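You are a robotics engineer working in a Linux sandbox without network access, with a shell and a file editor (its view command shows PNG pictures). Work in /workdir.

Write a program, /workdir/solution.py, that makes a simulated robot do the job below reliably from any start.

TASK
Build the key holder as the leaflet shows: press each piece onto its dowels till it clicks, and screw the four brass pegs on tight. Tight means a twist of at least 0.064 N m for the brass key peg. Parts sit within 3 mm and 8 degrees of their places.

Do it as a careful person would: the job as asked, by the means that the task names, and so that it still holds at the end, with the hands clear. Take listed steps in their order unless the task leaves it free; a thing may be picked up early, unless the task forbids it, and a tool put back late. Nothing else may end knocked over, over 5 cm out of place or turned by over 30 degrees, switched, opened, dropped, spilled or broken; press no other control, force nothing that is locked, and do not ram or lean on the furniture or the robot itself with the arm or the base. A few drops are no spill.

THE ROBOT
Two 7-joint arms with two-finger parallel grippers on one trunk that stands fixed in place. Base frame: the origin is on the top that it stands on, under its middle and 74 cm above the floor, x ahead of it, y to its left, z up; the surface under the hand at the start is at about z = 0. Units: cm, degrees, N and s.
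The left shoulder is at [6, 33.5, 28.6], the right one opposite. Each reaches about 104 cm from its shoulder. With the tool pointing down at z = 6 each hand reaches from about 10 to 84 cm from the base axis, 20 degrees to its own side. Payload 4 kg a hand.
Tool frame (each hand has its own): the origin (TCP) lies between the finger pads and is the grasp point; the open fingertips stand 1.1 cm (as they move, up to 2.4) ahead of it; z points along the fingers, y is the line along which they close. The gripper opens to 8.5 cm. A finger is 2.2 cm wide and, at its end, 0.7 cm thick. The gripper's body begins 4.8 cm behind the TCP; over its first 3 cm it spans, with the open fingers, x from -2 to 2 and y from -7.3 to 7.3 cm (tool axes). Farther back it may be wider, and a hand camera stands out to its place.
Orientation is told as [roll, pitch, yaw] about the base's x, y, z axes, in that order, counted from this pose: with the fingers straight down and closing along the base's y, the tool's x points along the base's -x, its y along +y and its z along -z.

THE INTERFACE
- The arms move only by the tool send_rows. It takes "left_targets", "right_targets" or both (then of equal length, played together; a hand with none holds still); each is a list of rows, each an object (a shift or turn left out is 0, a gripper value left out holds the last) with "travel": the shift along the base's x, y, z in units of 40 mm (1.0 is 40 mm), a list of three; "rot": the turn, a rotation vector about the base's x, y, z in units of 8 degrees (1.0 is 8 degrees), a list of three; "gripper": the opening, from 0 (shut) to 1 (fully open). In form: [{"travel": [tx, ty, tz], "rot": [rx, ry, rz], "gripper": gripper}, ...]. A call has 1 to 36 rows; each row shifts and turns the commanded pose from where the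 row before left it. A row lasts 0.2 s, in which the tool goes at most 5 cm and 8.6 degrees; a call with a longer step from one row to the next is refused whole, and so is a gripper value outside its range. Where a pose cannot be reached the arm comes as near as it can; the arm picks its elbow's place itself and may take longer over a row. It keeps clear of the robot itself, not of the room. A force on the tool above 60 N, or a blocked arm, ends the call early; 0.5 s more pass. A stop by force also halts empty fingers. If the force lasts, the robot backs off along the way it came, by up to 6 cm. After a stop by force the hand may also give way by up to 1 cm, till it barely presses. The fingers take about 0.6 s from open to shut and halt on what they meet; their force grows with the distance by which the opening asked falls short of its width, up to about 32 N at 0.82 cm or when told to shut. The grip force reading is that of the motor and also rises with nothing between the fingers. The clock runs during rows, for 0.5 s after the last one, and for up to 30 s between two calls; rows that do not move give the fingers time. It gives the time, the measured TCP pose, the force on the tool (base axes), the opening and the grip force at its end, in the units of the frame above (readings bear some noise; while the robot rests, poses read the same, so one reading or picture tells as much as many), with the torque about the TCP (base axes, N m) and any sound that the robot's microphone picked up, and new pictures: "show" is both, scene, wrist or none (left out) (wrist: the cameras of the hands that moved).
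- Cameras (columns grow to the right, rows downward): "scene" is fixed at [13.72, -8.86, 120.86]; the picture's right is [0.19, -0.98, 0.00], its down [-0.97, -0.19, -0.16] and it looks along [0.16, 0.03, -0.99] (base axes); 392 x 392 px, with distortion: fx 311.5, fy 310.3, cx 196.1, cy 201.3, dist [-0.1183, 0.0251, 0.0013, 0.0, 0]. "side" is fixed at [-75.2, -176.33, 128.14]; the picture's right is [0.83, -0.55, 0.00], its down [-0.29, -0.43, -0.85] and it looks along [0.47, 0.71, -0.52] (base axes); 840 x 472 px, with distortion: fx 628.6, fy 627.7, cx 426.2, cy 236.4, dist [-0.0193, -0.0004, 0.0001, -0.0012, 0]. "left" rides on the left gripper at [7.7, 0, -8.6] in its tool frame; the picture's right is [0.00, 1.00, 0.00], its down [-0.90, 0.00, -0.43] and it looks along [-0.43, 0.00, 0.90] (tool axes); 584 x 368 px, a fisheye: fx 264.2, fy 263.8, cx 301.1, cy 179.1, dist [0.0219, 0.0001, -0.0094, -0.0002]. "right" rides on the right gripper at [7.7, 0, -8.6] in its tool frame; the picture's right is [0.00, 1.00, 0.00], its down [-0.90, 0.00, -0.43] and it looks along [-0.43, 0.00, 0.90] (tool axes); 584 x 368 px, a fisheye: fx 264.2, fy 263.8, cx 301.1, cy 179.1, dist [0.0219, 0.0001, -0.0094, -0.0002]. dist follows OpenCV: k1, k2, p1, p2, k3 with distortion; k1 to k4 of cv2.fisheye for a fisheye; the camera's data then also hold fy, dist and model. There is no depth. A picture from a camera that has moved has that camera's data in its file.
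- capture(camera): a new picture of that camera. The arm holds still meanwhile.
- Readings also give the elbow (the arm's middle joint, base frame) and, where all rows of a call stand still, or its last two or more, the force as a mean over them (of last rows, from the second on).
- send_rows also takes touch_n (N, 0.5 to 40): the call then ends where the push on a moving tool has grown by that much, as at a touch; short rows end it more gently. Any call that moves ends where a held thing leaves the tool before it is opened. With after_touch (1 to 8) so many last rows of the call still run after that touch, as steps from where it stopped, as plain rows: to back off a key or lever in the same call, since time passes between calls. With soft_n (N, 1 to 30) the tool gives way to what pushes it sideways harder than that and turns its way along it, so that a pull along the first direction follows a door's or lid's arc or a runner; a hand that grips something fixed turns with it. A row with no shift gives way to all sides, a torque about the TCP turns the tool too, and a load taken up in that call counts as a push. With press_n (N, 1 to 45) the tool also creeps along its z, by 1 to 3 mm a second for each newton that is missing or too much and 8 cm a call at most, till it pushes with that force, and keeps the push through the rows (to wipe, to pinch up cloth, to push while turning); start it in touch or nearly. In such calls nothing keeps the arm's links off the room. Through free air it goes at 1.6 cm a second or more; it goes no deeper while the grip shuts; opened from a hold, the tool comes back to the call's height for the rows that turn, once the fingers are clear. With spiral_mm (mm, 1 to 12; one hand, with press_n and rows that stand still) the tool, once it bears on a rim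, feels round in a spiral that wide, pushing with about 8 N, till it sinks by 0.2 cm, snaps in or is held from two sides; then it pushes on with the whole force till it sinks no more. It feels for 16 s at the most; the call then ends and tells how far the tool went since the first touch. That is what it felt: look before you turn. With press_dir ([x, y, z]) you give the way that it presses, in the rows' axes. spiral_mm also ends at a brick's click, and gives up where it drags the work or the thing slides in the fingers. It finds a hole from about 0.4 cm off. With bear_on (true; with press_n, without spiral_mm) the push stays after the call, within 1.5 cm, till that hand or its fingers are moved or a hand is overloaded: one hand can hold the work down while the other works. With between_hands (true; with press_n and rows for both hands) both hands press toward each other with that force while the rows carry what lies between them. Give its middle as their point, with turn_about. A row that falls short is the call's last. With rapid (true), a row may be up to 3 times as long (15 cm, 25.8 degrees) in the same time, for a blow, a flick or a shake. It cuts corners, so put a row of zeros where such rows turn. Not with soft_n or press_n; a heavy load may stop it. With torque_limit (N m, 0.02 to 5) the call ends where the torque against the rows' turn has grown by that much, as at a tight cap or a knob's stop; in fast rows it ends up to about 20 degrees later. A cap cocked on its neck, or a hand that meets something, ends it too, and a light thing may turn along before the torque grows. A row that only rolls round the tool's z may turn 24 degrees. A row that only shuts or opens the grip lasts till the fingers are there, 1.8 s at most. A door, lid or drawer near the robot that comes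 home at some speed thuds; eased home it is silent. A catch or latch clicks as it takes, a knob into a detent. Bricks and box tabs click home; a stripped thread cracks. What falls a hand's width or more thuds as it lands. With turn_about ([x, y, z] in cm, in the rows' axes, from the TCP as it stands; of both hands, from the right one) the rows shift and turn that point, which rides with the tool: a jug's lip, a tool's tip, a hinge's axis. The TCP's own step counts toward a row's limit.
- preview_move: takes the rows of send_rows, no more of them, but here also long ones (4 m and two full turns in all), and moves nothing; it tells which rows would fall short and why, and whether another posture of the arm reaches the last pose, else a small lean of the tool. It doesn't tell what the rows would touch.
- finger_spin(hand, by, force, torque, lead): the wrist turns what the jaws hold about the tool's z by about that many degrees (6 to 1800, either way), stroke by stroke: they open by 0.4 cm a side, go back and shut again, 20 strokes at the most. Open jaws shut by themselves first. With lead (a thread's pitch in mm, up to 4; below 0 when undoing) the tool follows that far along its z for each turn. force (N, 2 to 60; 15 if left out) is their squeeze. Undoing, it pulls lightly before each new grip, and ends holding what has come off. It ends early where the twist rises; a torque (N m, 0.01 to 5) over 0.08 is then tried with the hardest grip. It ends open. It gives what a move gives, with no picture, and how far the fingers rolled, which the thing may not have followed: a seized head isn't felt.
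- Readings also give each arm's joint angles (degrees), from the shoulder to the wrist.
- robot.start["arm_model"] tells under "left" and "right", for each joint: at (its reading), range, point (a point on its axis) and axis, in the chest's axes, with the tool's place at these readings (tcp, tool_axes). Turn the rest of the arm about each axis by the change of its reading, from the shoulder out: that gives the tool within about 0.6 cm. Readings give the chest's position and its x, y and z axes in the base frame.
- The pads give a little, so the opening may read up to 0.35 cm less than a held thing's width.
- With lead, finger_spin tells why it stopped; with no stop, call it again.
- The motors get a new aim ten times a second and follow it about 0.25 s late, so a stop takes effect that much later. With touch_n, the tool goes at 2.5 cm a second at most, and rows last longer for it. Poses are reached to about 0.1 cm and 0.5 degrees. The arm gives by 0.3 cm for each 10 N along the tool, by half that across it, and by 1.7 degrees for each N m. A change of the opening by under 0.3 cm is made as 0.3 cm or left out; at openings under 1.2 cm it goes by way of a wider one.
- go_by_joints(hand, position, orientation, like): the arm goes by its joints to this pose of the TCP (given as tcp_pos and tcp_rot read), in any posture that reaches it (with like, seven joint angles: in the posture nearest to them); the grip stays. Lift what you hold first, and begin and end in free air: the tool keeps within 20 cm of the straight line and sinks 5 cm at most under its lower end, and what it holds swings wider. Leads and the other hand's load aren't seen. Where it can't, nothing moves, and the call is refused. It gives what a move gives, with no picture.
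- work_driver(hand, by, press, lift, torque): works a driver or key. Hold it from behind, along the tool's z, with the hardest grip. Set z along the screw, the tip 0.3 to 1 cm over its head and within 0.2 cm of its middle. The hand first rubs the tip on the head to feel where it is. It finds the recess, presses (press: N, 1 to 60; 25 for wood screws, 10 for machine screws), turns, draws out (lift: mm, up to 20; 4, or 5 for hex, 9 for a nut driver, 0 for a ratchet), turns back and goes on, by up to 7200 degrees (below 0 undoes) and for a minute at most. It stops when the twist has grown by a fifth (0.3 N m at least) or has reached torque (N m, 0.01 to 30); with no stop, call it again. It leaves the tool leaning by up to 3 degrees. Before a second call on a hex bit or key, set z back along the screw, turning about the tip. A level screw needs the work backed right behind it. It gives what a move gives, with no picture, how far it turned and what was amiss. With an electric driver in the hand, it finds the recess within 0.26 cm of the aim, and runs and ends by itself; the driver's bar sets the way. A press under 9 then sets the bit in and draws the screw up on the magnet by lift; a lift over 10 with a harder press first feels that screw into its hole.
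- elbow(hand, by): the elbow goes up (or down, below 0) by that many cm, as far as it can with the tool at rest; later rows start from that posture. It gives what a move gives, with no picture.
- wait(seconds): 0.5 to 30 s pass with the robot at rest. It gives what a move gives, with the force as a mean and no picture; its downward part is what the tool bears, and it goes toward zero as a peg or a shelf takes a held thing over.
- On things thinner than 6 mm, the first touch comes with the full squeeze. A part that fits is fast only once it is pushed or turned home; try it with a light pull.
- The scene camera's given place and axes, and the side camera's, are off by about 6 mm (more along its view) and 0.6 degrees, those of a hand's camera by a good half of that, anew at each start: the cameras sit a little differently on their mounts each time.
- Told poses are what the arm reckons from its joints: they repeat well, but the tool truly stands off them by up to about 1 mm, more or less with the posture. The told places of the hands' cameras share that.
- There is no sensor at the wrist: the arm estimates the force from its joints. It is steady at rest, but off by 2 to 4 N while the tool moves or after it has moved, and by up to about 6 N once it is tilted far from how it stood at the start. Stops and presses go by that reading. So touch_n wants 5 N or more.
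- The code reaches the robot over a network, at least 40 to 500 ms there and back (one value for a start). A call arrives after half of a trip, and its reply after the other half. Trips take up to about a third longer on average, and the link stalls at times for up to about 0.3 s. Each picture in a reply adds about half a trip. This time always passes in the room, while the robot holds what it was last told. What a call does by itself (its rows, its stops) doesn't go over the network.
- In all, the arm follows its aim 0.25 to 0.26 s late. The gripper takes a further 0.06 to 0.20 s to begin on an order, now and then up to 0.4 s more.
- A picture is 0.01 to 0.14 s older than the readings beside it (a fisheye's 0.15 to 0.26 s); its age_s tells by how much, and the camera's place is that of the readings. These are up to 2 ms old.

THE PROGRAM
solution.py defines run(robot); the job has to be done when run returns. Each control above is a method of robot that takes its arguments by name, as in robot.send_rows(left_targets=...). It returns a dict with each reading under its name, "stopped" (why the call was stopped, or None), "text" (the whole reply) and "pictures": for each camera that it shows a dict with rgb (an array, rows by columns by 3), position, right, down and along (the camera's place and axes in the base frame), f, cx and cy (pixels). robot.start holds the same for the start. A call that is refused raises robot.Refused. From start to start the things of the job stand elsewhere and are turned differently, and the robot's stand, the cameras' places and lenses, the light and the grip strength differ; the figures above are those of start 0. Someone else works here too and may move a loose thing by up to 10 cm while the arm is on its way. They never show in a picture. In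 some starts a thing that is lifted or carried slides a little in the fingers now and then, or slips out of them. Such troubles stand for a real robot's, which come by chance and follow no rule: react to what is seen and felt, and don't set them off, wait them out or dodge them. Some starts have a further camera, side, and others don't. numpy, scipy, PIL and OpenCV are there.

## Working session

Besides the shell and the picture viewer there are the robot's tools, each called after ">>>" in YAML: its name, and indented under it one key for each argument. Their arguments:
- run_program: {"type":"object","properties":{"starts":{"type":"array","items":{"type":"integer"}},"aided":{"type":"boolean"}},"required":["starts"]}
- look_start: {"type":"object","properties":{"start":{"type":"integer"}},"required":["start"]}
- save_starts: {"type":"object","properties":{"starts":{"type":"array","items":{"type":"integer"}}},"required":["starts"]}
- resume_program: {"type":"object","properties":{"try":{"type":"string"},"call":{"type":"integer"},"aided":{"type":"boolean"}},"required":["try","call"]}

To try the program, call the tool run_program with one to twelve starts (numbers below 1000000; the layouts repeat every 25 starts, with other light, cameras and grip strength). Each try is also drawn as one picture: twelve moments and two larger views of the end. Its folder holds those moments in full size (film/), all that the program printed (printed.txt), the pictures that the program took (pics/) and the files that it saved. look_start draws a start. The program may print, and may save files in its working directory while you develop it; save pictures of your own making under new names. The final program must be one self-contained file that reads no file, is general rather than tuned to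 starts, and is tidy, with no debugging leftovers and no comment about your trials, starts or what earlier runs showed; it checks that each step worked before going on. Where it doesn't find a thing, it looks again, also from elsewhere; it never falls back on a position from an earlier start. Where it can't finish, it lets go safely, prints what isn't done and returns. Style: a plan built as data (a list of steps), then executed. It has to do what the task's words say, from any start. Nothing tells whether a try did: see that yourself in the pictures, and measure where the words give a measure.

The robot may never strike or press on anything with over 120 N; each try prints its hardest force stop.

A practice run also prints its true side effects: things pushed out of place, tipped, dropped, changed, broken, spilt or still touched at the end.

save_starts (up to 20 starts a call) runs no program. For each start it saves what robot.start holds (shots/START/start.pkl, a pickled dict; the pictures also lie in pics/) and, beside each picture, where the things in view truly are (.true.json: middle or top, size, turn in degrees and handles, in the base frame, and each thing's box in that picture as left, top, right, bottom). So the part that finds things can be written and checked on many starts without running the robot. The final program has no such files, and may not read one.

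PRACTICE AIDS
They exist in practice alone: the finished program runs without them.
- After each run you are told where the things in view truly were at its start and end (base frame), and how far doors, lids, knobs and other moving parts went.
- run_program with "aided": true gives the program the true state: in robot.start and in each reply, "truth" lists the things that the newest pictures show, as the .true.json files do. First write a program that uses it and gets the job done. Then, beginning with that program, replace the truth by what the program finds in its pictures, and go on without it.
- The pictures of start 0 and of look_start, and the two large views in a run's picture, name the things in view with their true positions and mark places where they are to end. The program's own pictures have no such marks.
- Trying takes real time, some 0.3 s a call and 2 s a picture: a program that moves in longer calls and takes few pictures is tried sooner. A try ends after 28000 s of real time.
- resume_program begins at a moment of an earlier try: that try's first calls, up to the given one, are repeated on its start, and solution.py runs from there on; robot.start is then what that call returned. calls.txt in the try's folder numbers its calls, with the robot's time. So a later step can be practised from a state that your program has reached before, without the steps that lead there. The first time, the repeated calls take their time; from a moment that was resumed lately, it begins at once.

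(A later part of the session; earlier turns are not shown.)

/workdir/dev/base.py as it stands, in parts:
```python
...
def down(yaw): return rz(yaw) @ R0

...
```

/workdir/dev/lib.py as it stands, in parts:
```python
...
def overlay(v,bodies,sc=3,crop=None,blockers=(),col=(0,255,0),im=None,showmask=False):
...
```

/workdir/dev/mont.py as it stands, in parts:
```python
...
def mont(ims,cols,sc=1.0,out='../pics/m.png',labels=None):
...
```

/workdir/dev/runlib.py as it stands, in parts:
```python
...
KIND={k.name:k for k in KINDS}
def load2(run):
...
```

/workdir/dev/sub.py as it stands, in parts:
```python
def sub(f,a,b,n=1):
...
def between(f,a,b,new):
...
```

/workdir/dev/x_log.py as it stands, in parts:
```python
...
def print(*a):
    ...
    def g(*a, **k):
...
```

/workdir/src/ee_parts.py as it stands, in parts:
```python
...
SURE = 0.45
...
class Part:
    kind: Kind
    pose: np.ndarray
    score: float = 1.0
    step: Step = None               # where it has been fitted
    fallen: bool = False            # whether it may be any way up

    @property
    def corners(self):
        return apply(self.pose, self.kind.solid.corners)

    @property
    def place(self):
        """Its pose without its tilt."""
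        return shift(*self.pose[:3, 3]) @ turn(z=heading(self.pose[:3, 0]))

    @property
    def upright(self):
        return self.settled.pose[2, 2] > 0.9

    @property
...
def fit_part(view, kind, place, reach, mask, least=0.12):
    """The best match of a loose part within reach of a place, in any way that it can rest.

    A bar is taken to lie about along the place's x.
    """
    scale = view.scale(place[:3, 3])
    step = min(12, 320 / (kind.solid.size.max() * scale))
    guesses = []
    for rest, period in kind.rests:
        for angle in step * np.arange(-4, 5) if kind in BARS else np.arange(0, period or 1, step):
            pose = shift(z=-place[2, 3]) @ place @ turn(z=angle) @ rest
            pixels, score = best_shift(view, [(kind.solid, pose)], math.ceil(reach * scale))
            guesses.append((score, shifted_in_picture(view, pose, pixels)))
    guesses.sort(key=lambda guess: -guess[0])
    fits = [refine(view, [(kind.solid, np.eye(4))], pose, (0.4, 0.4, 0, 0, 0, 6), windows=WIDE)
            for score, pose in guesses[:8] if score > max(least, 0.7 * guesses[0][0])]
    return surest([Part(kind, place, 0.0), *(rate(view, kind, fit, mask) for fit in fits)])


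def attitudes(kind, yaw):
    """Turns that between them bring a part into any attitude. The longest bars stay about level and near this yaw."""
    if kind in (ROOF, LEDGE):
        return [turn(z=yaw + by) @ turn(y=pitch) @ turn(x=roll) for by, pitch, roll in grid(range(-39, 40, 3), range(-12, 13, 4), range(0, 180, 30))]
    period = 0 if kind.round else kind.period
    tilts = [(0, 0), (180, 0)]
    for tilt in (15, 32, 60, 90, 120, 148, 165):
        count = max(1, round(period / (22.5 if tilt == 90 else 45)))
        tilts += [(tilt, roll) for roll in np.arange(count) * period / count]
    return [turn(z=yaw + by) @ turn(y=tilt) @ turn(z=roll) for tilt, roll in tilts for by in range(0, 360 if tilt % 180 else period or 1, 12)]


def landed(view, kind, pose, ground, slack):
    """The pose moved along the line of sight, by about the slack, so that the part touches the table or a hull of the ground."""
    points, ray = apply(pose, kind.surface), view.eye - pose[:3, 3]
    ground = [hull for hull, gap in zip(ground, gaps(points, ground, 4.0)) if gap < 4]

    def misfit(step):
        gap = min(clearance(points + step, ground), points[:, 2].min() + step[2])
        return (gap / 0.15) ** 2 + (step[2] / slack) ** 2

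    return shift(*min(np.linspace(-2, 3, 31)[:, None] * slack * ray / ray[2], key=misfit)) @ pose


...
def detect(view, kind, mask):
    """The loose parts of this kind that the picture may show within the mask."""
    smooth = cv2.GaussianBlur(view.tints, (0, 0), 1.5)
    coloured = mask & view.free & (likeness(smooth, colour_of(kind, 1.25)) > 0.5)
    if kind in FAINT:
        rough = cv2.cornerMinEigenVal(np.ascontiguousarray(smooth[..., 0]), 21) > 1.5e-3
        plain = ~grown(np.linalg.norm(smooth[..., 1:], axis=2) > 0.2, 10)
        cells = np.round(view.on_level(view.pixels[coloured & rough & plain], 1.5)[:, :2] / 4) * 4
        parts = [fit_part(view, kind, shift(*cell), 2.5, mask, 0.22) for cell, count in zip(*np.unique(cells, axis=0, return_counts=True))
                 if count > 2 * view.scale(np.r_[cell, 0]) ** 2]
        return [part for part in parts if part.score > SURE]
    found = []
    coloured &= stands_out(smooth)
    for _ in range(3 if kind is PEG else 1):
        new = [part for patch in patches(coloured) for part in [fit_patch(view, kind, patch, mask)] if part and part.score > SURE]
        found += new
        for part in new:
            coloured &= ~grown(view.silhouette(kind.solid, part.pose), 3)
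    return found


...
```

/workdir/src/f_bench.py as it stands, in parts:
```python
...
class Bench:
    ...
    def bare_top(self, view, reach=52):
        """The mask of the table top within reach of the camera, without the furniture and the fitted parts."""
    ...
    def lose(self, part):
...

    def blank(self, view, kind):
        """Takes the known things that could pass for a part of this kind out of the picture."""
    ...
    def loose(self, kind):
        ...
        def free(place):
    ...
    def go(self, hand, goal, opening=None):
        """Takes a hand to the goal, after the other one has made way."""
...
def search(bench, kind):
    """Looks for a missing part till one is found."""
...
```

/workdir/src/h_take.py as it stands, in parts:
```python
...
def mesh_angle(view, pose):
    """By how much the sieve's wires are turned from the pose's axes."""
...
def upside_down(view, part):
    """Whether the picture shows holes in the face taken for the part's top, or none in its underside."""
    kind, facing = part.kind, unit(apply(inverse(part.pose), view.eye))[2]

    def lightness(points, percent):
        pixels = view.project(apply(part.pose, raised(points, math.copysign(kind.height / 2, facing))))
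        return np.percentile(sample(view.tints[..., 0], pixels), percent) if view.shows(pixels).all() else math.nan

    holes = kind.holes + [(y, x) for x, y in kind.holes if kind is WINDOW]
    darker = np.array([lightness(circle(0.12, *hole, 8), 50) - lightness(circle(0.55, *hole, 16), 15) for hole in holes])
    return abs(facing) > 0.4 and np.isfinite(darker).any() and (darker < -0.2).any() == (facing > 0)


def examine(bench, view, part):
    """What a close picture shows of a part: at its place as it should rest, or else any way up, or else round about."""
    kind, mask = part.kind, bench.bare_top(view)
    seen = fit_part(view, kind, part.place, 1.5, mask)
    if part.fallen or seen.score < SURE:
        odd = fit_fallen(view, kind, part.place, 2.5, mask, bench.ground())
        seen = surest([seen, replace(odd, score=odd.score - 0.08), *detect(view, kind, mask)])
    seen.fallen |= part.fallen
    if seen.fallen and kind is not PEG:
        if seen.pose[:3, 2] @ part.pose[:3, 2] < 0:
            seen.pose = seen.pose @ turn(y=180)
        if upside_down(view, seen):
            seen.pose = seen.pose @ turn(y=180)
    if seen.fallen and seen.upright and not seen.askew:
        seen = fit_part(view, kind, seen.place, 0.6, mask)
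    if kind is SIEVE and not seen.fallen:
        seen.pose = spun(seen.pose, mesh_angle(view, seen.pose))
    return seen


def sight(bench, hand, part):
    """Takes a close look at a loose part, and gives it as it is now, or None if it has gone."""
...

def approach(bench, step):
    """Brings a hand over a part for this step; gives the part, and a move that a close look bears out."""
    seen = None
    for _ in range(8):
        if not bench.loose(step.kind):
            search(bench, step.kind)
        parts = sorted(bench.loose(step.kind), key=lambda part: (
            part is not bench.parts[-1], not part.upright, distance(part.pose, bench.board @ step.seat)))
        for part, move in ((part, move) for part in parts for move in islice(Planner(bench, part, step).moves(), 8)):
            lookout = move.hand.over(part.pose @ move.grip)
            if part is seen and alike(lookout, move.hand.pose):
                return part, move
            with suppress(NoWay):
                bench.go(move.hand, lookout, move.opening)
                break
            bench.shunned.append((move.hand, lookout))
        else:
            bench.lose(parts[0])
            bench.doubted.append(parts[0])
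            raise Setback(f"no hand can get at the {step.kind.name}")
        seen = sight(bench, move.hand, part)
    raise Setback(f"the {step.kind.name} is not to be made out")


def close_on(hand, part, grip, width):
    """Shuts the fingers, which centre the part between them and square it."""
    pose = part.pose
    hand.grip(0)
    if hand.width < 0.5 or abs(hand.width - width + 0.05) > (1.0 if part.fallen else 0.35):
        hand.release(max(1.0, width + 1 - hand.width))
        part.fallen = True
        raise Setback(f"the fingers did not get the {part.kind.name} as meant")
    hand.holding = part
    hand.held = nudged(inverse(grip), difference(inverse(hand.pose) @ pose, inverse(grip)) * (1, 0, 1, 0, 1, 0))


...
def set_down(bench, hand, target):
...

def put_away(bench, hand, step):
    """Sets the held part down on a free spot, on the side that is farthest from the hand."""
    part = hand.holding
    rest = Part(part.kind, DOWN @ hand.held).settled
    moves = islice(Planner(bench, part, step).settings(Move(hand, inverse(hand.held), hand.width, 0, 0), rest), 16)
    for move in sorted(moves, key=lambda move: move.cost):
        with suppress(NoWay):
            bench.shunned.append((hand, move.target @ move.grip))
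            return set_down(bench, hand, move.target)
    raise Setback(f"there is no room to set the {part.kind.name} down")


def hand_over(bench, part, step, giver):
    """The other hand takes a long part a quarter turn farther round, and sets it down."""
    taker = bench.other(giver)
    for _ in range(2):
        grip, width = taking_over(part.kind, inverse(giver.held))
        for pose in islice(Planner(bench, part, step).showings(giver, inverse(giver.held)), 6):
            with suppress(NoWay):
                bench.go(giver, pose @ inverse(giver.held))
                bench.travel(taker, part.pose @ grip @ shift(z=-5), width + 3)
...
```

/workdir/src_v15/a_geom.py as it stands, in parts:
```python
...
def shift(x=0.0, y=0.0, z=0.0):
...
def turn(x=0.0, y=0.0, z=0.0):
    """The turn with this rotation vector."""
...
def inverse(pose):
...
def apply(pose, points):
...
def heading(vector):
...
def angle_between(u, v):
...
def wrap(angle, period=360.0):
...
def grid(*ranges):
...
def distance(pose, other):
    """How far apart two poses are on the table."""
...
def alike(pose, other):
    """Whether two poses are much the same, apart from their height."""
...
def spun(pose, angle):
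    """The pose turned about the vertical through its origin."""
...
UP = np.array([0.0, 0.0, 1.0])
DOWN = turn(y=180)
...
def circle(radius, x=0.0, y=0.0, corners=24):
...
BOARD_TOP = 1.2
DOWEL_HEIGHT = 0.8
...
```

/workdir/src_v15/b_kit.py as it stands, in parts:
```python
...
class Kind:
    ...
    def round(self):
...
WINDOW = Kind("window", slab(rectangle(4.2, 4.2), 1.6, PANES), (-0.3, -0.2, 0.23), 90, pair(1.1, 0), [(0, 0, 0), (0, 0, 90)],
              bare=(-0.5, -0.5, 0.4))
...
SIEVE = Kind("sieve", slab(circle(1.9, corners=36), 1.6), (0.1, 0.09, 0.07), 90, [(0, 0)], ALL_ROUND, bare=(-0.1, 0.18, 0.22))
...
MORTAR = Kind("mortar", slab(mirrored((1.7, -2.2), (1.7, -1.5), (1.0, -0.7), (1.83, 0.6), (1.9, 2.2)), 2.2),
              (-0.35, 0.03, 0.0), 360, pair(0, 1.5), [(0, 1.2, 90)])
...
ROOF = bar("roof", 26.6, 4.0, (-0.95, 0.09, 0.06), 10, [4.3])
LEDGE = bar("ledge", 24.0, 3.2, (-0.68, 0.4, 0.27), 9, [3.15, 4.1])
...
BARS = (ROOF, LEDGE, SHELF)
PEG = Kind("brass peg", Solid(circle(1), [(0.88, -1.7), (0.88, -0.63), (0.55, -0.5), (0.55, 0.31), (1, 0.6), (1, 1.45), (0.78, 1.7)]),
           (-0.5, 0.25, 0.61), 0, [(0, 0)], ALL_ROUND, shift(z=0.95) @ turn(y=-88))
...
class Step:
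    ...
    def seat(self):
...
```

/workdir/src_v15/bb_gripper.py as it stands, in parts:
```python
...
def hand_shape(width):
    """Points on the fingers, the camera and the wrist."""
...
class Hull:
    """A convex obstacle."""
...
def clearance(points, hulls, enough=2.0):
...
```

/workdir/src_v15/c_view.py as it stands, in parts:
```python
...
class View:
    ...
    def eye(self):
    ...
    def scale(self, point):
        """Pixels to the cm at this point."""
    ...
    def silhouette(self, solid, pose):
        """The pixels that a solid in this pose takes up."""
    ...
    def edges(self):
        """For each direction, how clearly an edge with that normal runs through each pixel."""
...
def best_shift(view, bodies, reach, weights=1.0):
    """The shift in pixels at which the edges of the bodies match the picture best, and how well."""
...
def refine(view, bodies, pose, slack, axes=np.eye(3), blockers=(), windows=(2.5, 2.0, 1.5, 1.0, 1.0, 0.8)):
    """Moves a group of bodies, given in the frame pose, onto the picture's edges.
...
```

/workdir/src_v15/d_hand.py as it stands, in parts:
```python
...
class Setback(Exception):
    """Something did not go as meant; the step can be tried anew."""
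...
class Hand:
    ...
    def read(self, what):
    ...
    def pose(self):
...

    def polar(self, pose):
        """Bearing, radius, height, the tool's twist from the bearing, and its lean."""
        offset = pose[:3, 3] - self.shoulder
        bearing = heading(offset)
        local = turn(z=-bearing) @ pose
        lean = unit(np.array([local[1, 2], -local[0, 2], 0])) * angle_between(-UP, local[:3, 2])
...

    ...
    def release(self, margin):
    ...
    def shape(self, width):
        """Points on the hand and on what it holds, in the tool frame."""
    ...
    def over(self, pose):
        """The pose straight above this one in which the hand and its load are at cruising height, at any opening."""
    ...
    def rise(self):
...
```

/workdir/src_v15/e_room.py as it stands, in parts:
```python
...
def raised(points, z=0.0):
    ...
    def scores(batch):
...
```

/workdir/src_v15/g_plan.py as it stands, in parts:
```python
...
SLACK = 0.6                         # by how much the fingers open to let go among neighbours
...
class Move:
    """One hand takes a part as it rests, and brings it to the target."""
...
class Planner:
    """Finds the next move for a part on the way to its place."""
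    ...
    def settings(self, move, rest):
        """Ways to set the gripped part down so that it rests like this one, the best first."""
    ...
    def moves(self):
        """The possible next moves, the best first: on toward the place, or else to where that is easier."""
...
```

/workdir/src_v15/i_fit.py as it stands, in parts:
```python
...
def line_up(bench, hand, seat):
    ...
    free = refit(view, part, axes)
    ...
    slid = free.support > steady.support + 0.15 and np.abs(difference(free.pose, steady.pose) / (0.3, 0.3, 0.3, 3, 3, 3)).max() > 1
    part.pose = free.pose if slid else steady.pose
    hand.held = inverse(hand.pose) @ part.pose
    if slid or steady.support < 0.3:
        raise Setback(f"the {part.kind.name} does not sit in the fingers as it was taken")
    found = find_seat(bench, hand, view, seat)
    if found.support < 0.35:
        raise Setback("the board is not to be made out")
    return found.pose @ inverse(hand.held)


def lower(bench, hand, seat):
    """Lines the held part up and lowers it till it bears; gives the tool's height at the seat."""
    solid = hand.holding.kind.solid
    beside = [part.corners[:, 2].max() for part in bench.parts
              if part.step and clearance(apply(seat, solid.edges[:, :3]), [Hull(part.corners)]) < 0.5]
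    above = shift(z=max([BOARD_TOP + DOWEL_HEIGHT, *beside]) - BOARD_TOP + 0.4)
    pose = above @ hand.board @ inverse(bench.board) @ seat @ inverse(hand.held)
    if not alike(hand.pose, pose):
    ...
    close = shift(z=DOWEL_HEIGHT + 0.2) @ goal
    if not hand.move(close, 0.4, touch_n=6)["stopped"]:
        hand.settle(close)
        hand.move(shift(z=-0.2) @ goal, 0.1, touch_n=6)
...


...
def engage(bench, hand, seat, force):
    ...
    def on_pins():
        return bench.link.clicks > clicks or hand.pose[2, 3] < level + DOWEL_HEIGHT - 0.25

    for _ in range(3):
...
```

View /workdir/pics/m.png

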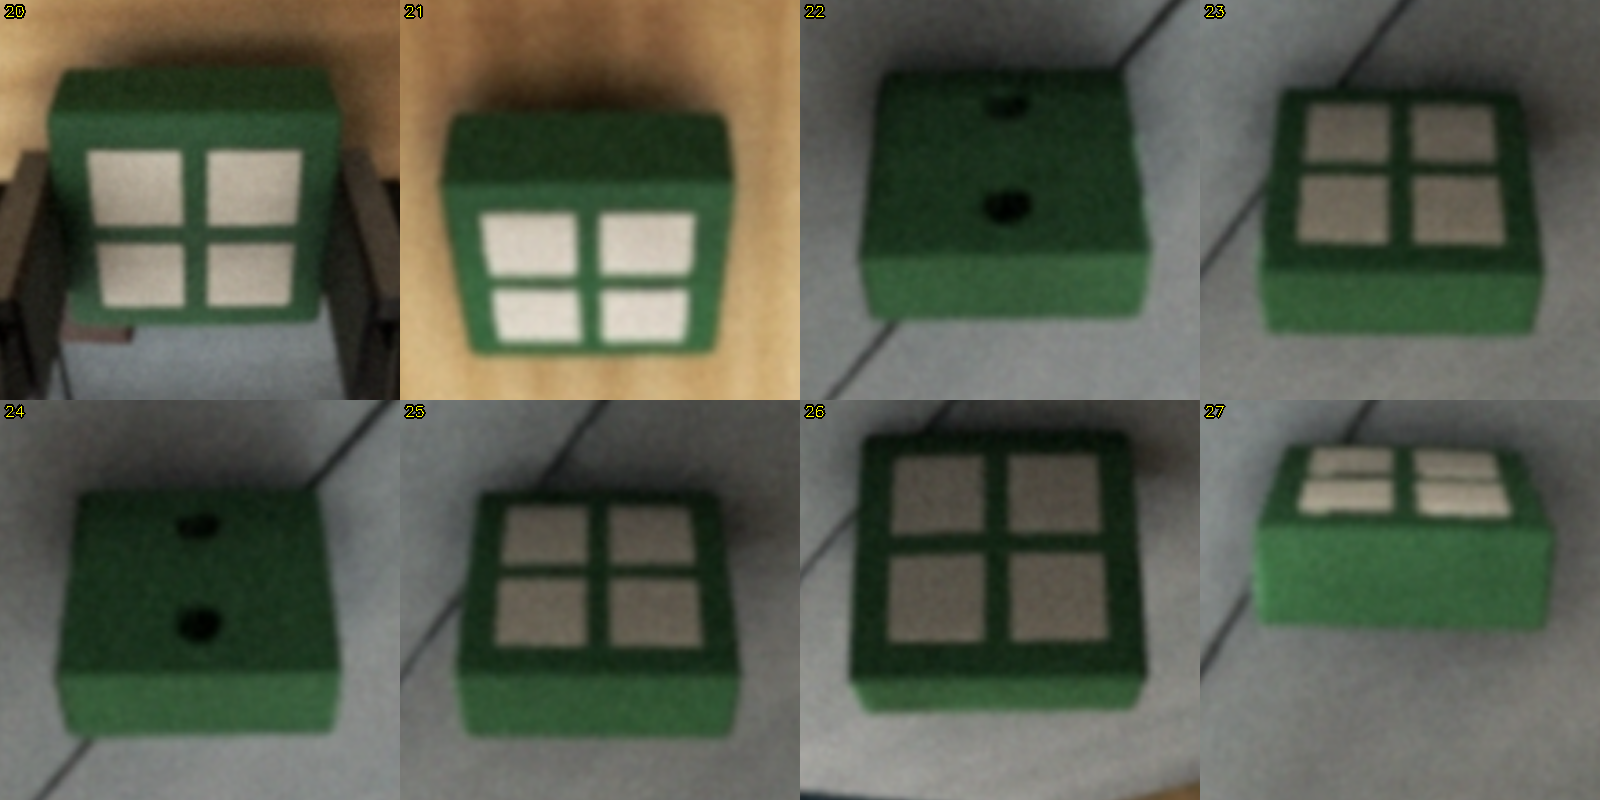

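```bash
cd /workdir; grep -n "sieve" -A4 runs/017_start2/notes.txt | sed 's/array(//g; s/  */ /g' | cut -c1-170 | head -30; cd dev; python - <<'E'
from runlib import *
for run in ('016_start4','017_start0','017_start2','017_start3','017_start7','015_start4','015_start1'):
    b,L,view=load2(run)
    for i,l in enumerate(L):
        st=l[2]['state']
        if not st or l[0] not in('sight','line_up'): continue
        t=[t for t in l[2]['truth'] if 'sieve' in t['name']]
        if not t: continue
        t=t[0]; v=view(i); h=v.hand
        if math.dist(t['centre'][:2],h.pose[:2,3])>3: continue
        P=shift(*t['centre'])@turn(z=t['yaw'])
        P=refine(v,[(SIEVE.solid,np.eye(4))],P,(.3,.3,0,0,0,0)).pose
        mine=[p for p in b.parts if p.kind is SIEVE]
        print(run,i,l[0],t['centre'],t['yaw'],'mesh',mesh_angle(v,P),'mine-true',[round(wrap(heading(p.pose[:3,0])-t['yaw'],90)) for p in mine])
    print([t['yaw'] for t in L[-1][2]['truth'] if 'sieve' in t['name']], heading(b.board[:3,0]))
E
```

```text
96:1158 c401 p58 sight sieve ('0.82', [ 0.06, 0.07, -0. ]), '')
97:1158 c401 p58 take sieve fit right at [ 27.81 -50.23 0.8 ] r28 t193 l0 w3.80 -> [39.32 -0.44 2. ] t224 c-1.8
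98-1168 c405 p58 grip w3.79 F42
99-1177 c410 p59 line_up held [-0.13 -0.06 -0. -0. 0. 0.01] miss [0.18 0.17 1.15 0.3 0.29 0.43]
100-1177 c410 p59 fits ['0.86/0.69', '0.84/0.72', '0.86/0.66', '0.78/0.66', '0.54/0.74', '0.81/0.72', '0.80/0.72', '0.66/0.42']
101-1191 c420 p59 lower h0.52 F [-0.3, -0.6, -0.6]
--
228:1769 c745 p95 CHECK ['sieve [-0.02 0.04 0. ] 6']
016_start4 52 sight [40.9, -37.6, 0.8] 2.0 mesh 0.0 mine-true [-14]
016_start4 53 line_up [39.3, 4.4, 3.2] 0.0 mesh 1.0 mine-true [0]
[0.0] -90.0663564360434
017_start0 45 sight [46.3, -36.6, 0.8] -116.0 mesh 0.0 mine-true [-33]
017_start0 46 line_up [39.4, -5.4, 3.3] -90.0 mesh 0.0 mine-true [0]
[-91.0] -89.8671357873501
017_start2 57 sight [27.8, -50.3, 0.8] -141.0 mesh 0.0 mine-true [18]
017_start2 58 line_up [39.3, -0.4, 3.3] -85.0 mesh 0.0 mine-true [-5]
[-84.0] -90.05445022668972
017_start3 60 sight [14.2, -33.3, 0.8] 162.0 mesh 0.0 mine-true [26]
017_start3 61 sight [14.2, -33.3, 0.8] 162.0 mesh 1.0 mine-true [1]
017_start3 62 sight [43.7, -34.0, 0.8] -139.0 mesh 0.0 mine-true [2]
017_start3 63 line_up [39.3, 4.7, 3.3] -90.0 mesh 0.0 mine-true [0]
[-90.0] -89.7822480012028
017_start7 43 sight [53.5, -28.1, 0.8] -99.0 mesh 0.0 mine-true [-30]
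017_start7 44 line_up [39.3, 19.6, 3.2] -90.0 mesh -1.0 mine-true [0]
[-91.0] -90.09923972086297
[2.0] -90.04314014251258
015_start1 75 sight [62.9, -30.3, 0.8] -137.0 mesh 0.0 mine-true [9]
015_start1 76 line_up [39.3, -0.3, 3.3] 1.0 mesh 0.0 mine-true [-1]
015_start1 77 sight [53.8, -36.1, 0.8] -75.0 mesh 0.0 mine-true [0]
015_start1 78 line_up [39.3, -0.3, 3.3] 0.0 mesh 0.0 mine-true [1]
015_start1 79 sight [53.7, -36.2, 0.8] -91.0 mesh 1.0 mine-true [1]
015_start1 80 line_up [39.4, -0.3, 3.3] -90.0 mesh 0.0 mine-true [1]
015_start1 81 sight [53.7, -36.2, 0.8] 179.0 mesh 0.0 mine-true [1]
015_start1 82 line_up [39.4, -0.3, 3.4] -180.0 mesh 0.0 mine-true [1]
015_start1 83 sight [53.8, -35.8, 0.8] -135.0 mesh 0.0 mine-true [0]
015_start1 84 line_up [39.4, -0.4, 3.3] -90.0 mesh 1.0 mine-true [0]
015_start1 85 sight [50.8, -45.2, 0.8] -120.0 mesh 0.0 mine-true [0]
015_start1 86 line_up [39.3, -0.3, 3.3] -90.0 mesh 0.0 mine-true [0]
015_start1 87 sight [50.9, -45.1, 0.8] -136.0 mesh 0.0 mine-true [1]
015_start1 88 line_up [39.2, -0.1, 3.3] 0.0 mesh 0.0 mine-true [0]
015_start1 89 sight [50.6, -45.2, 0.8] -150.0 mesh 0.0 mine-true [0]
015_start1 90 line_up [39.3, -0.3, 3.3] -89.0 mesh 1.0 mine-true [0]
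015_start1 91 sight [50.8, -45.1, 0.8] -164.0 mesh 0.0 mine-true [-1]
015_start1 92 sight [50.8, -45.1, 0.8] -164.0 mesh 0.0 mine-true [0]
015_start1 93 line_up [39.4, -0.4, 3.3] -90.0 mesh 0.0 mine-true [1]
015_start1 94 sight [41.8, -48.1, 0.8] -106.0 mesh 1.0 mine-true [1]
015_start1 95 line_up [39.1, -0.2, 3.3] 0.0 mesh 1.0 mine-true [0]
015_start1 96 sight [41.8, -48.1, 0.8] -121.0 mesh 1.0 mine-true [1]
015_start1 97 line_up [39.3, -0.4, 3.3] -91.0 mesh 1.0 mine-true [1]
015_start1 98 sight [41.9, -47.9, 0.8] -31.0 mesh 0.0 mine-true [1]
015_start1 99 line_up [39.2, -0.3, 3.3] -179.0 mesh 0.0 mine-true [-1]
015_start1 100 sight [41.7, -27.0, 0.8] 75.0 mesh 1.0 mine-true [0]
015_start1 101 line_up [39.4, -0.4, 3.3] 90.0 mesh 1.0 mine-true [0]
015_start1 102 sight [41.8, -27.2, 0.8] 105.0 mesh 0.0 mine-true [0]
015_start1 103 line_up [39.1, -0.3, 3.3] -90.0 mesh 0.0 mine-true [0]
015_start1 104 sight [41.7, -27.1, 0.8] 119.0 mesh 1.0 mine-true [1]
015_start1 105 line_up [39.3, -0.5, 3.3] 0.0 mesh 0.0 mine-true [0]
015_start1 106 sight [53.9, -36.1, 0.8] 59.0 mesh 0.0 mine-true [1]
015_start1 107 line_up [39.2, -0.3, 3.3] 179.0 mesh 1.0 mine-true [2]
015_start1 108 sight [53.6, -36.1, 0.8] -16.0 mesh 0.0 mine-true [1]
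015_start1 109 line_up [39.3, -0.5, 3.3] 1.0 mesh 0.0 mine-true [-1]
015_start1 110 sight [53.7, -36.0, 0.8] 106.0 mesh 0.0 mine-true [-1]
015_start1 111 line_up [39.1, -0.4, 3.3] 1.0 mesh 0.0 mine-true [0]
015_start1 112 sight [53.7, -36.1, 0.8] 120.0 mesh 1.0 mine-true [0]
015_start1 113 line_up [39.3, -0.3, 3.3] 90.0 mesh 1.0 mine-true [0]
015_start1 114 sight [53.8, -35.8, 0.8] 105.0 mesh 0.0 mine-true [0]
015_start1 115 line_up [39.3, -0.3, 3.3] 89.0 mesh 0.0 mine-true [2]
015_start1 116 sight [50.7, -45.2, 0.8] -17.0 mesh 1.0 mine-true [2]
015_start1 117 sight [50.7, -45.2, 0.8] -17.0 mesh 1.0 mine-true [0]
015_start1 118 line_up [39.2, -0.3, 3.3] 179.0 mesh 1.0 mine-true [1]
015_start1 119 sight [50.9, -45.1, 0.8] -91.0 mesh 1.0 mine-true [1]
015_start1 120 line_up [39.4, -0.4, 3.3] -90.0 mesh 0.0 mine-true [1]
015_start1 121 sight [50.7, -45.2, 0.8] -135.0 mesh 0.0 mine-true [0]
015_start1 122 line_up [39.4, -0.3, 3.3] -179.0 mesh 0.0 mine-true [-1]
015_start1 123 sight [50.9, -44.9, 0.8] -165.0 mesh 1.0 mine-true [0]
015_start1 124 line_up [39.3, -0.3, 3.3] 0.0 mesh 0.0 mine-true [0]
015_start1 125 sight [41.7, -48.2, 0.8] -91.0 mesh 0.0 mine-true [1]
015_start1 126 sight [41.7, -48.2, 0.8] -91.0 mesh 0.0 mine-true [0]
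015_start1 127 line_up [39.3, -0.3, 3.3] 0.0 mesh 0.0 mine-true [1]
015_start1 128 sight [41.9, -48.1, 0.8] -1.0 mesh 0.0 mine-true [1]
015_start1 129 line_up [39.2, -0.2, 3.3] 179.0 mesh 1.0 mine-true [1]
015_start1 130 sight [41.6, -48.2, 0.8] -16.0 mesh 0.0 mine-true [1]
015_start1 131 line_up [39.3, -0.3, 3.3] 91.0 mesh 0.0 mine-true [0]
015_start1 132 sight [41.8, -48.1, 0.8] 30.0 mesh 0.0 mine-true [0]
015_start1 133 line_up [39.4, -0.3, 3.3] -1.0 mesh 1.0 mine-true [1]
015_start1 134 sight [41.8, -27.2, 0.8] -62.0 mesh 0.0 mine-true [2]
015_start1 135 line_up [39.5, -0.5, 3.3] -1.0 mesh 0.0 mine-true [1]
015_start1 136 sight [41.6, 27.1, 0.8] 30.0 mesh 0.0 mine-true [0]
015_start1 137 line_up [39.4, -0.4, 3.3] 0.0 mesh 0.0 mine-true [0]
[0.0] -89.8564334285038
```

```bash
cd /workdir; python - <<'E'
import sys; sys.path.insert(0,'dev')
from sub import *
between('src/ee_parts.py','def attitudes(','def landed(','''def attitudes(kind, yaw):
    """Turns that bring a part into any attitude, in groups of like tilt. The longest bars stay about level and near this yaw."""
    if kind in (ROOF, LEDGE):
        return [[turn(z=yaw + by) @ turn(y=pitch) @ turn(x=roll) for by, pitch in grid(range(-39, 40, 3), range(-12, 13, 4))]
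                for roll in range(0, 180, 30)]
    period = 0 if kind.round else kind.period
    return [[turn(z=yaw + by) @ turn(y=tilt) @ turn(z=roll)
             for roll in np.arange(0, period or 1, {0: 360, 90: 22.5}.get(tilt % 180, 45))
             for by in range(0, 360 if tilt % 180 else period or 1, 12)] for tilt in (0, 15, 32, 60, 90, 120, 148, 165, 180)]


''')
sub('src/ee_parts.py','''    guesses = []
    for attitude in attitudes(kind, heading(place[:3, 0])):
        moved, score = best_shift(small, [(kind.solid, shift(*middle) @ attitude)], pixels, weights)
        guesses.append((score, shift(*middle + (*moved * (1, -1) / scale, 0)) @ attitude))
    parts = []
    for _, pose in sorted(guesses, key=lambda guess: -guess[0])[:20]:
''','''    leaders, others, parts = [], [], []
    for group in attitudes(kind, heading(place[:3, 0])):
        guesses = []
        for attitude in group:
            moved, score = best_shift(small, [(kind.solid, shift(*middle) @ attitude)], pixels, weights)
            guesses.append((score, shift(*middle + (*moved * (1, -1) / scale, 0)) @ attitude))
        guesses.sort(key=lambda guess: -guess[0])
        leaders, others = leaders + guesses[:2], others + guesses[2:]
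    for _, pose in leaders + sorted(others, key=lambda guess: -guess[0])[:12]:
''')
sub('src/ee_parts.py','return [part for part in parts if part.score > SURE]\n    found','return [part for part in parts if part.score > SURE + 0.1]\n    found')
sub('src/h_take.py','if part.fallen or seen.score < SURE:','if part.fallen or seen.score < SURE + 0.15:')
sub('src/h_take.py','''    holes = kind.holes + [(y, x) for x, y in kind.holes if kind is WINDOW]
    darker = np.array([lightness(circle(0.12, *hole, 8), 50) - lightness(circle(0.55, *hole, 16), 15) for hole in holes])
''','''    holes, percent = (kind.holes + [(y, x) for x, y in kind.holes], 0) if kind is WINDOW else (kind.holes, 15)
    darker = np.array([lightness(circle(0.12, *hole, 8), 50) - lightness(circle(0.55, *hole, 16), percent) for hole in holes])
''')
between('src/h_take.py','def approach(','def close_on(','''def approach(bench, step):
    """Brings a hand over a part for this step; gives the part, and a move that close looks bear out."""
    seen, agreed = None, 0
    for _ in range(8):
        if not bench.loose(step.kind):
            search(bench, step.kind)
        parts = sorted(bench.loose(step.kind), key=lambda part: (
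            part is not bench.parts[-1], not part.upright, distance(part.pose, bench.board @ step.seat)))
        for part, move in ((part, move) for part in parts for move in islice(Planner(bench, part, step).moves(), 8)):
            lookout = move.hand.over(part.pose @ move.grip)
            if part is seen and alike(lookout, move.hand.pose):
                return part, move
            with suppress(NoWay):
                bench.go(move.hand, lookout, move.opening)
                break
            bench.shunned.append((move.hand, lookout))
        else:
            bench.lose(parts[0])
            bench.doubted.append(parts[0])
            raise Setback(f"no hand can get at the {step.kind.name}")
        if part is seen and agreed >= 2:
            return part, move
        earlier, seen = seen, sight(bench, move.hand, part)
        agreed = agreed + 1 if part is earlier and seen and cdist(seen.corners, part.corners).min(axis=1).max() < 0.4 else 0
    raise Setback(f"the {step.kind.name} is not to be made out")


''')
between('src/h_take.py','def put_away(','def hand_over(','''def put_away(bench, hand, step):
    """Sets the held part down on the side that is farthest from the hand: on a free spot, or else straight below."""
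    part, grip = hand.holding, inverse(hand.held)
    rest = Part(part.kind, DOWN @ hand.held).settled
    rest.pose[2, 3] += max(0, 0.25 - apply(rest.pose @ grip, hand_shape(hand.width))[:, 2].min())
    for move in sorted(islice(Planner(bench, part, step).settings(Move(hand, grip, hand.width, 0, 0), rest), 16), key=lambda move: move.cost):
        with suppress(NoWay):
            bench.shunned.append((hand, move.target @ grip))
            return set_down(bench, hand, move.target)
    part.fallen = True
    hand.move(shift(z=-apply(hand.pose, hand.shape(hand.width))[:, 2].min()) @ hand.pose, 0.4, touch_n=6)
    hand.release(SLACK)
    hand.rise()


''')
sub('src/i_fit.py','''    part.pose = free.pose if slid else steady.pose
    hand.held = inverse(hand.pose) @ part.pose
    if slid or steady.support < 0.3:
''','''    part.pose = free.pose if slid else steady.pose
    if part.kind is SIEVE and abs(mesh_angle(view, part.pose)) < 20:
        part.pose = spun(part.pose, mesh_angle(view, part.pose))
    hand.held = inverse(hand.pose) @ part.pose
    if slid or steady.support < 0.3:
        part.fallen = True
''')
sub('src/i_fit.py','''    """Lines the held part up and lowers it till it bears; gives the tool's height at the seat."""
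    solid = hand.holding.kind.solid
    beside = [part.corners[:, 2].max() for part in bench.parts
              if part.step and clearance(apply(seat, solid.edges[:, :3]), [Hull(part.corners)]) < 0.5]
    above = shift(z=max([BOARD_TOP + DOWEL_HEIGHT, *beside]) - BOARD_TOP + 0.4)
''','''    """Lines the held part up and lowers it, clear of close neighbours, till it bears; gives the tool's height at the seat."""
    points = apply(seat, hand.holding.kind.solid.edges[:, :3])
    beside = [hull for hull in (Hull(part.corners) for part in bench.parts if part.step) if clearance(points, [hull]) < 0.4]
    aside = max([np.zeros(3), *raised(circle(0.3))], key=lambda step: clearance(points + step, beside))
    above = shift(z=max([BOARD_TOP + DOWEL_HEIGHT, *(hull.high[2] for hull in beside)]) - BOARD_TOP + 0.4) @ shift(*aside)
''')
sub('src/i_fit.py','''    if not hand.move(close, 0.4, touch_n=6)["stopped"]:
''','''    if not hand.move(shift(*aside) @ close, 0.4, touch_n=6)["stopped"]:
''')
sub('src/i_fit.py','''        return bench.link.clicks > clicks or hand.pose[2, 3] < level + DOWEL_HEIGHT - 0.25
''','''        return bench.link.clicks > clicks or hand.pose[2, 3] + hand.give < level + DOWEL_HEIGHT - 0.25
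''')
sub('src/d_hand.py','''    def polar(self, pose):''','''    @property
    def give(self):
        """How much higher the tool is than it reads, as it presses down."""
        return 0.025 * max(0, self.read("force")[2])

    def polar(self, pose):''')
E
cd dev; cat t54.py | head -30; python t60.py; OMP_NUM_THREADS=1 python t55.py 014_start3,014_start6
```

```text
from runlib import *
def samples():
    out=[]
    for run in sys.argv[1].split(','):
        b,L,view=load2(run)
        for i,l in enumerate(L):
            if l[0].split(' ')[0] in ('far','near'):
                k=KIND[l[0].split(' ',1)[1]]; t=[t for t in l[2].get('truth') or [] if kind_of(t) is k]
                if t: out.append((run,b,view,i,k,t[0],l[0].split()[0]))
    return out
if __name__=='__main__':
    ims=[];lab=[]
    for run,b,view,i,k,t,tag in samples():
        v=view(i); P=np.array(t['centre']); r=v.scale(P)*4.2
        if v.shows(v.project(P)[None])[0]: ims.append(overlay(v,[],sc=90/r,crop=(P,r))); lab.append('%s:%d %s'%(run[-1],i,t.get('tilt')))
    mont(ims,9,labels=lab)
87 true 0.8703032279667499 0.8709718814219746 [ 43.546 -28.905   1.286] [-0.96   0.278 -0.   ]
  fallen 0.9069149153951966 [ 43.556 -28.896   1.315] [-0.965  0.264 -0.   ]
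88 true 0.8561672933630422 0.8562078758092628 [ 43.519 -28.826   1.295] [ 0.964 -0.266  0.   ]
  fallen 0.9118935549237153 [ 43.486 -28.823   1.247] [-0.968  0.252 -0.   ]
89 true 0.8796674714456602 0.8796818462975599 [ 44.741 -28.707   1.244] [0.354 0.935 0.   ]
  fallen 0.9583789682964786 [ 44.745 -28.697   1.251] [-0.34  -0.94  -0.015]
3 50 far door 4.3s s0.90 [-0.1  0.1  0.2] 168 167
3 51 near door 1.2s s0.88 [-0.1 -0.1 -0.2] 167 167
3 52 near door 1.3s s0.80 [-0.1  0.1  0.1] 167 167
3 54 far sieve 1.1s s0.94 [-0.3  0.3  0.1] 36 0
3 55 near sieve 0.7s s0.74 [-0.1  0.1 -0. ] 0 0
3 56 near sieve 0.8s s0.88 [-0.1  0.1  0. ] 0 0
6 20 far window 3.0s s0.78 [ 0.1 -0.1  0.1] 13 13
6 21 near window 1.1s s0.82 [ 0.1 -0.2 -0.1] 12 13
6 22 near window 1.2s s0.83 [-0.1 -0.  -0.1] 11 13
6 24 far door 4.4s s0.91 [-0.3 -0.1  0.3] 6 0
6 25 near door 1.3s s0.86 [ 0.  -0.1  0.1] 2 0
6 26 near door 1.3s s0.82 [ 0.  -0.2  0.1] 2 0
6 28 far sieve 0.9s s0.89 [0. 0. 0.] 0 0
6 29 near sieve 0.6s s0.59 [-0.  0.  0.] 0 0
6 30 near sieve 0.7s s0.75 [-0.   0.1 -0. ] 0 0
6 32 far pestle 3.9s s0.85 [-0.1 -0.  -0.1] 90 90
6 33 near pestle 1.2s s0.77 [-0.3  0.1 -0.5] 89 90
6 34 near pestle 1.2s s0.77 [-0.3 -0.4 -0.3] 92 90
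6 37 near pot 1.3s s0.97 [ 0.1  0.3 -0. ] 90 90
6 41 far mortar 8.7s s0.52 [-0.   1.9  0.2] 85 90
6 42 near mortar 1.8s s0.55 [-0.1 -0.   0. ] 90 90
6 44 far stove 9.2s s0.89 [-0.2  0.2 -0.8] 178 180
6 45 near stove 2.1s s0.89 [-0.1 -0.2  0. ] 178 180
6 46 near stove 2.2s s0.90 [-0.2 -0.  -0.1] 179 180
6 48 far shelf 3.8s s0.64 [0.6 0.  0.6] 0 90
6 49 near shelf 1.1s s0.84 [-0.1 -0.  -0. ] 90 90
2 21 far window 2.9s s0.76 [-0.2 -1.6  1.1] 101 15
0 21 far window 2.8s s0.89 [ 0.1 -0.1  0.1] 89 90
0 22 far window 2.6s s0.89 [ 0.  0. -0.] 90 90
```

```bash
cd /workdir/dev; cat > t65.py <<'E'
# replay close looks through examine() and compare with the truth
from runlib import *
import re
def one(run):
    b,L,view=load2(run); out=[]; scores=[]
    notes=open(f'../runs/{run}/notes.txt').read()
    for i,l in enumerate(L):
        if l[0]!='sight' or not l[2].get('truth'): continue
        m=re.search(r' p%d +sight ([a-z ]+?) (\(|None|True)(.*)'%(i+1),notes)
        if not m: continue
        k=KIND[m.group(1)]; v=view(i); h=v.hand
        if not b.loose(k): continue
        p=min(b.loose(k),key=lambda p:distance(p.pose,h.pose)); p.fallen='holes' in ''.join(re.findall(r' p%d .*'%(i+1),notes)) or 'FALLEN' in m.group(3)
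        b.lose(p); b.blank(v,k); s=examine(b,v,p)
        T=[t for t in l[2]['truth'] if t['name'].split()[-1]==k.name.split()[-1]]
        t=min(T,key=lambda t:math.dist(t['centre'],s.pose[:3,3]),default=None)
        e=math.dist(t['centre'],s.pose[:3,3]) if t else 99; tilt=angle_between(s.pose[:3,2],UP)
        bad=e>0.6 or abs(tilt-t.get('tilt',tilt))>10 and k not in BARS and k is not PEG
        if not bad: scores.append(s.score)
        if bad or s.score<0.6: out.append('%s %d %s s%.2f e%.1f tilt %.0f/%s fallen %s->%s %s'%(run,i,k.name,s.score,e,tilt,t and t.get('tilt'),p.fallen,s.fallen,'BAD' if bad else ''))
    return out,scores
if __name__=='__main__':
    from multiprocessing import Pool
    cv2.setNumThreads(1); S=[]
    with Pool(2) as p:
        for o,s in p.imap(one,sys.argv[1:]): print('\n'.join(o),flush=True); S+=s
    print(len(S),np.percentile(S,[1,5,25,50]))
E
OMP_NUM_THREADS=1 OPENBLAS_NUM_THREADS=1 python t65.py 012_start1 013_start4 015_start1 015_start4 016_start4 017_start0 017_start2 017_start3 017_start7
```

```text
013_start4 76 roof s0.68 e0.7 tilt 0/0 fallen False->False BAD
013_start4 78 roof s0.70 e2.7 tilt 0/0 fallen False->False BAD
013_start4 81 roof s0.73 e3.0 tilt 0/0 fallen False->False BAD
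013_start4 83 roof s0.67 e1.3 tilt 0/0 fallen False->False BAD



017_start0 56 mortar s0.04 e58.3 tilt 0/0 fallen False->False BAD
017_start2 60 pestle s0.61 e0.5 tilt 14/0 fallen False->True BAD
017_start3 25 window s0.65 e1.3 tilt 117/90 fallen True->True BAD
017_start7 52 mortar s0.52 e0.0 tilt 0/0 fallen True->False 
017_start7 55 mortar s0.28 e28.3 tilt 60/0 fallen True->True BAD
017_start7 56 mortar s0.14 e27.8 tilt 0/0 fallen True->False BAD
017_start7 58 mortar s0.35 e25.7 tilt 92/0 fallen True->True BAD
017_start7 59 mortar s0.34 e27.2 tilt 96/0 fallen True->True BAD
017_start7 60 mortar s0.29 e28.9 tilt 62/0 fallen True->True BAD
017_start7 61 mortar s0.23 e26.8 tilt 79/0 fallen True->True BAD
017_start7 62 mortar s0.33 e28.6 tilt 54/0 fallen True->True BAD
017_start7 63 mortar s0.12 e27.5 tilt 0/0 fallen True->False BAD
017_start7 65 mortar s0.24 e28.9 tilt 121/0 fallen True->True BAD
017_start7 66 mortar s0.00 e26.5 tilt 0/0 fallen True->True BAD
017_start7 68 mortar s0.48 e26.5 tilt 58/0 fallen True->True BAD
017_start7 69 mortar s0.39 e28.6 tilt 60/0 fallen True->True BAD
017_start7 70 mortar s0.13 e28.1 tilt 0/0 fallen True->False BAD
017_start7 73 mortar s0.29 e26.1 tilt 56/0 fallen True->True BAD
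017_start7 74 mortar s0.35 e28.7 tilt 122/0 fallen True->True BAD
017_start7 75 mortar s0.39 e3.8 tilt 53/0 fallen False->True BAD
314 [0.618 0.675 0.743 0.787]
```

```bash
cd /workdir/dev; cat > t66.py <<'E'
from runlib import *
ims=[]
b,L,view=load2('017_start7'); v=view(75); p=b.loose(MORTAR)[0]; b.lose(p); b.blank(v,MORTAR); mask=b.bare_top(v)
smooth = cv2.GaussianBlur(v.tints, (0, 0), 1.5); g=cv2.cornerMinEigenVal(np.ascontiguousarray(smooth[..., 0]), 21)
P=shift(58.8,50.6,1.1)@turn(z=-88); sil=v.silhouette(MORTAR.solid,P); sc=v.scale(P[:3,3])
print(sc,[(th,(g[sil]>th).sum()/sc**2) for th in (3e-4,5e-4,1e-3,1.5e-3)],mask[sil].mean(),v.free[sil].mean())
for least in (0.12,0.22): print(fit_part(v,MORTAR,shift(60,52),2.5,mask,least).score)
print([x.score for x in detect(v,MORTAR,mask)])
b,L,view=load2('013_start4')
for i in (76,78,81,83):
    v=view(i); p=b.loose(ROOF)[0]; b.lose(p); s=examine(b,v,p); ims.append(overlay(v,[(ROOF.solid,s.pose)],sc=1))
mont(ims,2,1.0)
E
python t66.py
```

```text
16.639327225553256 [(0.0003, np.float64(8.523941840479239)), (0.0005, np.float64(7.480120148996823)), (0.001, np.float64(5.768108101375145)), (0.0015, np.float64(4.684556172500666))] 1.0 1.0
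0.7563053239262285
0.7563053239262285
[]
```

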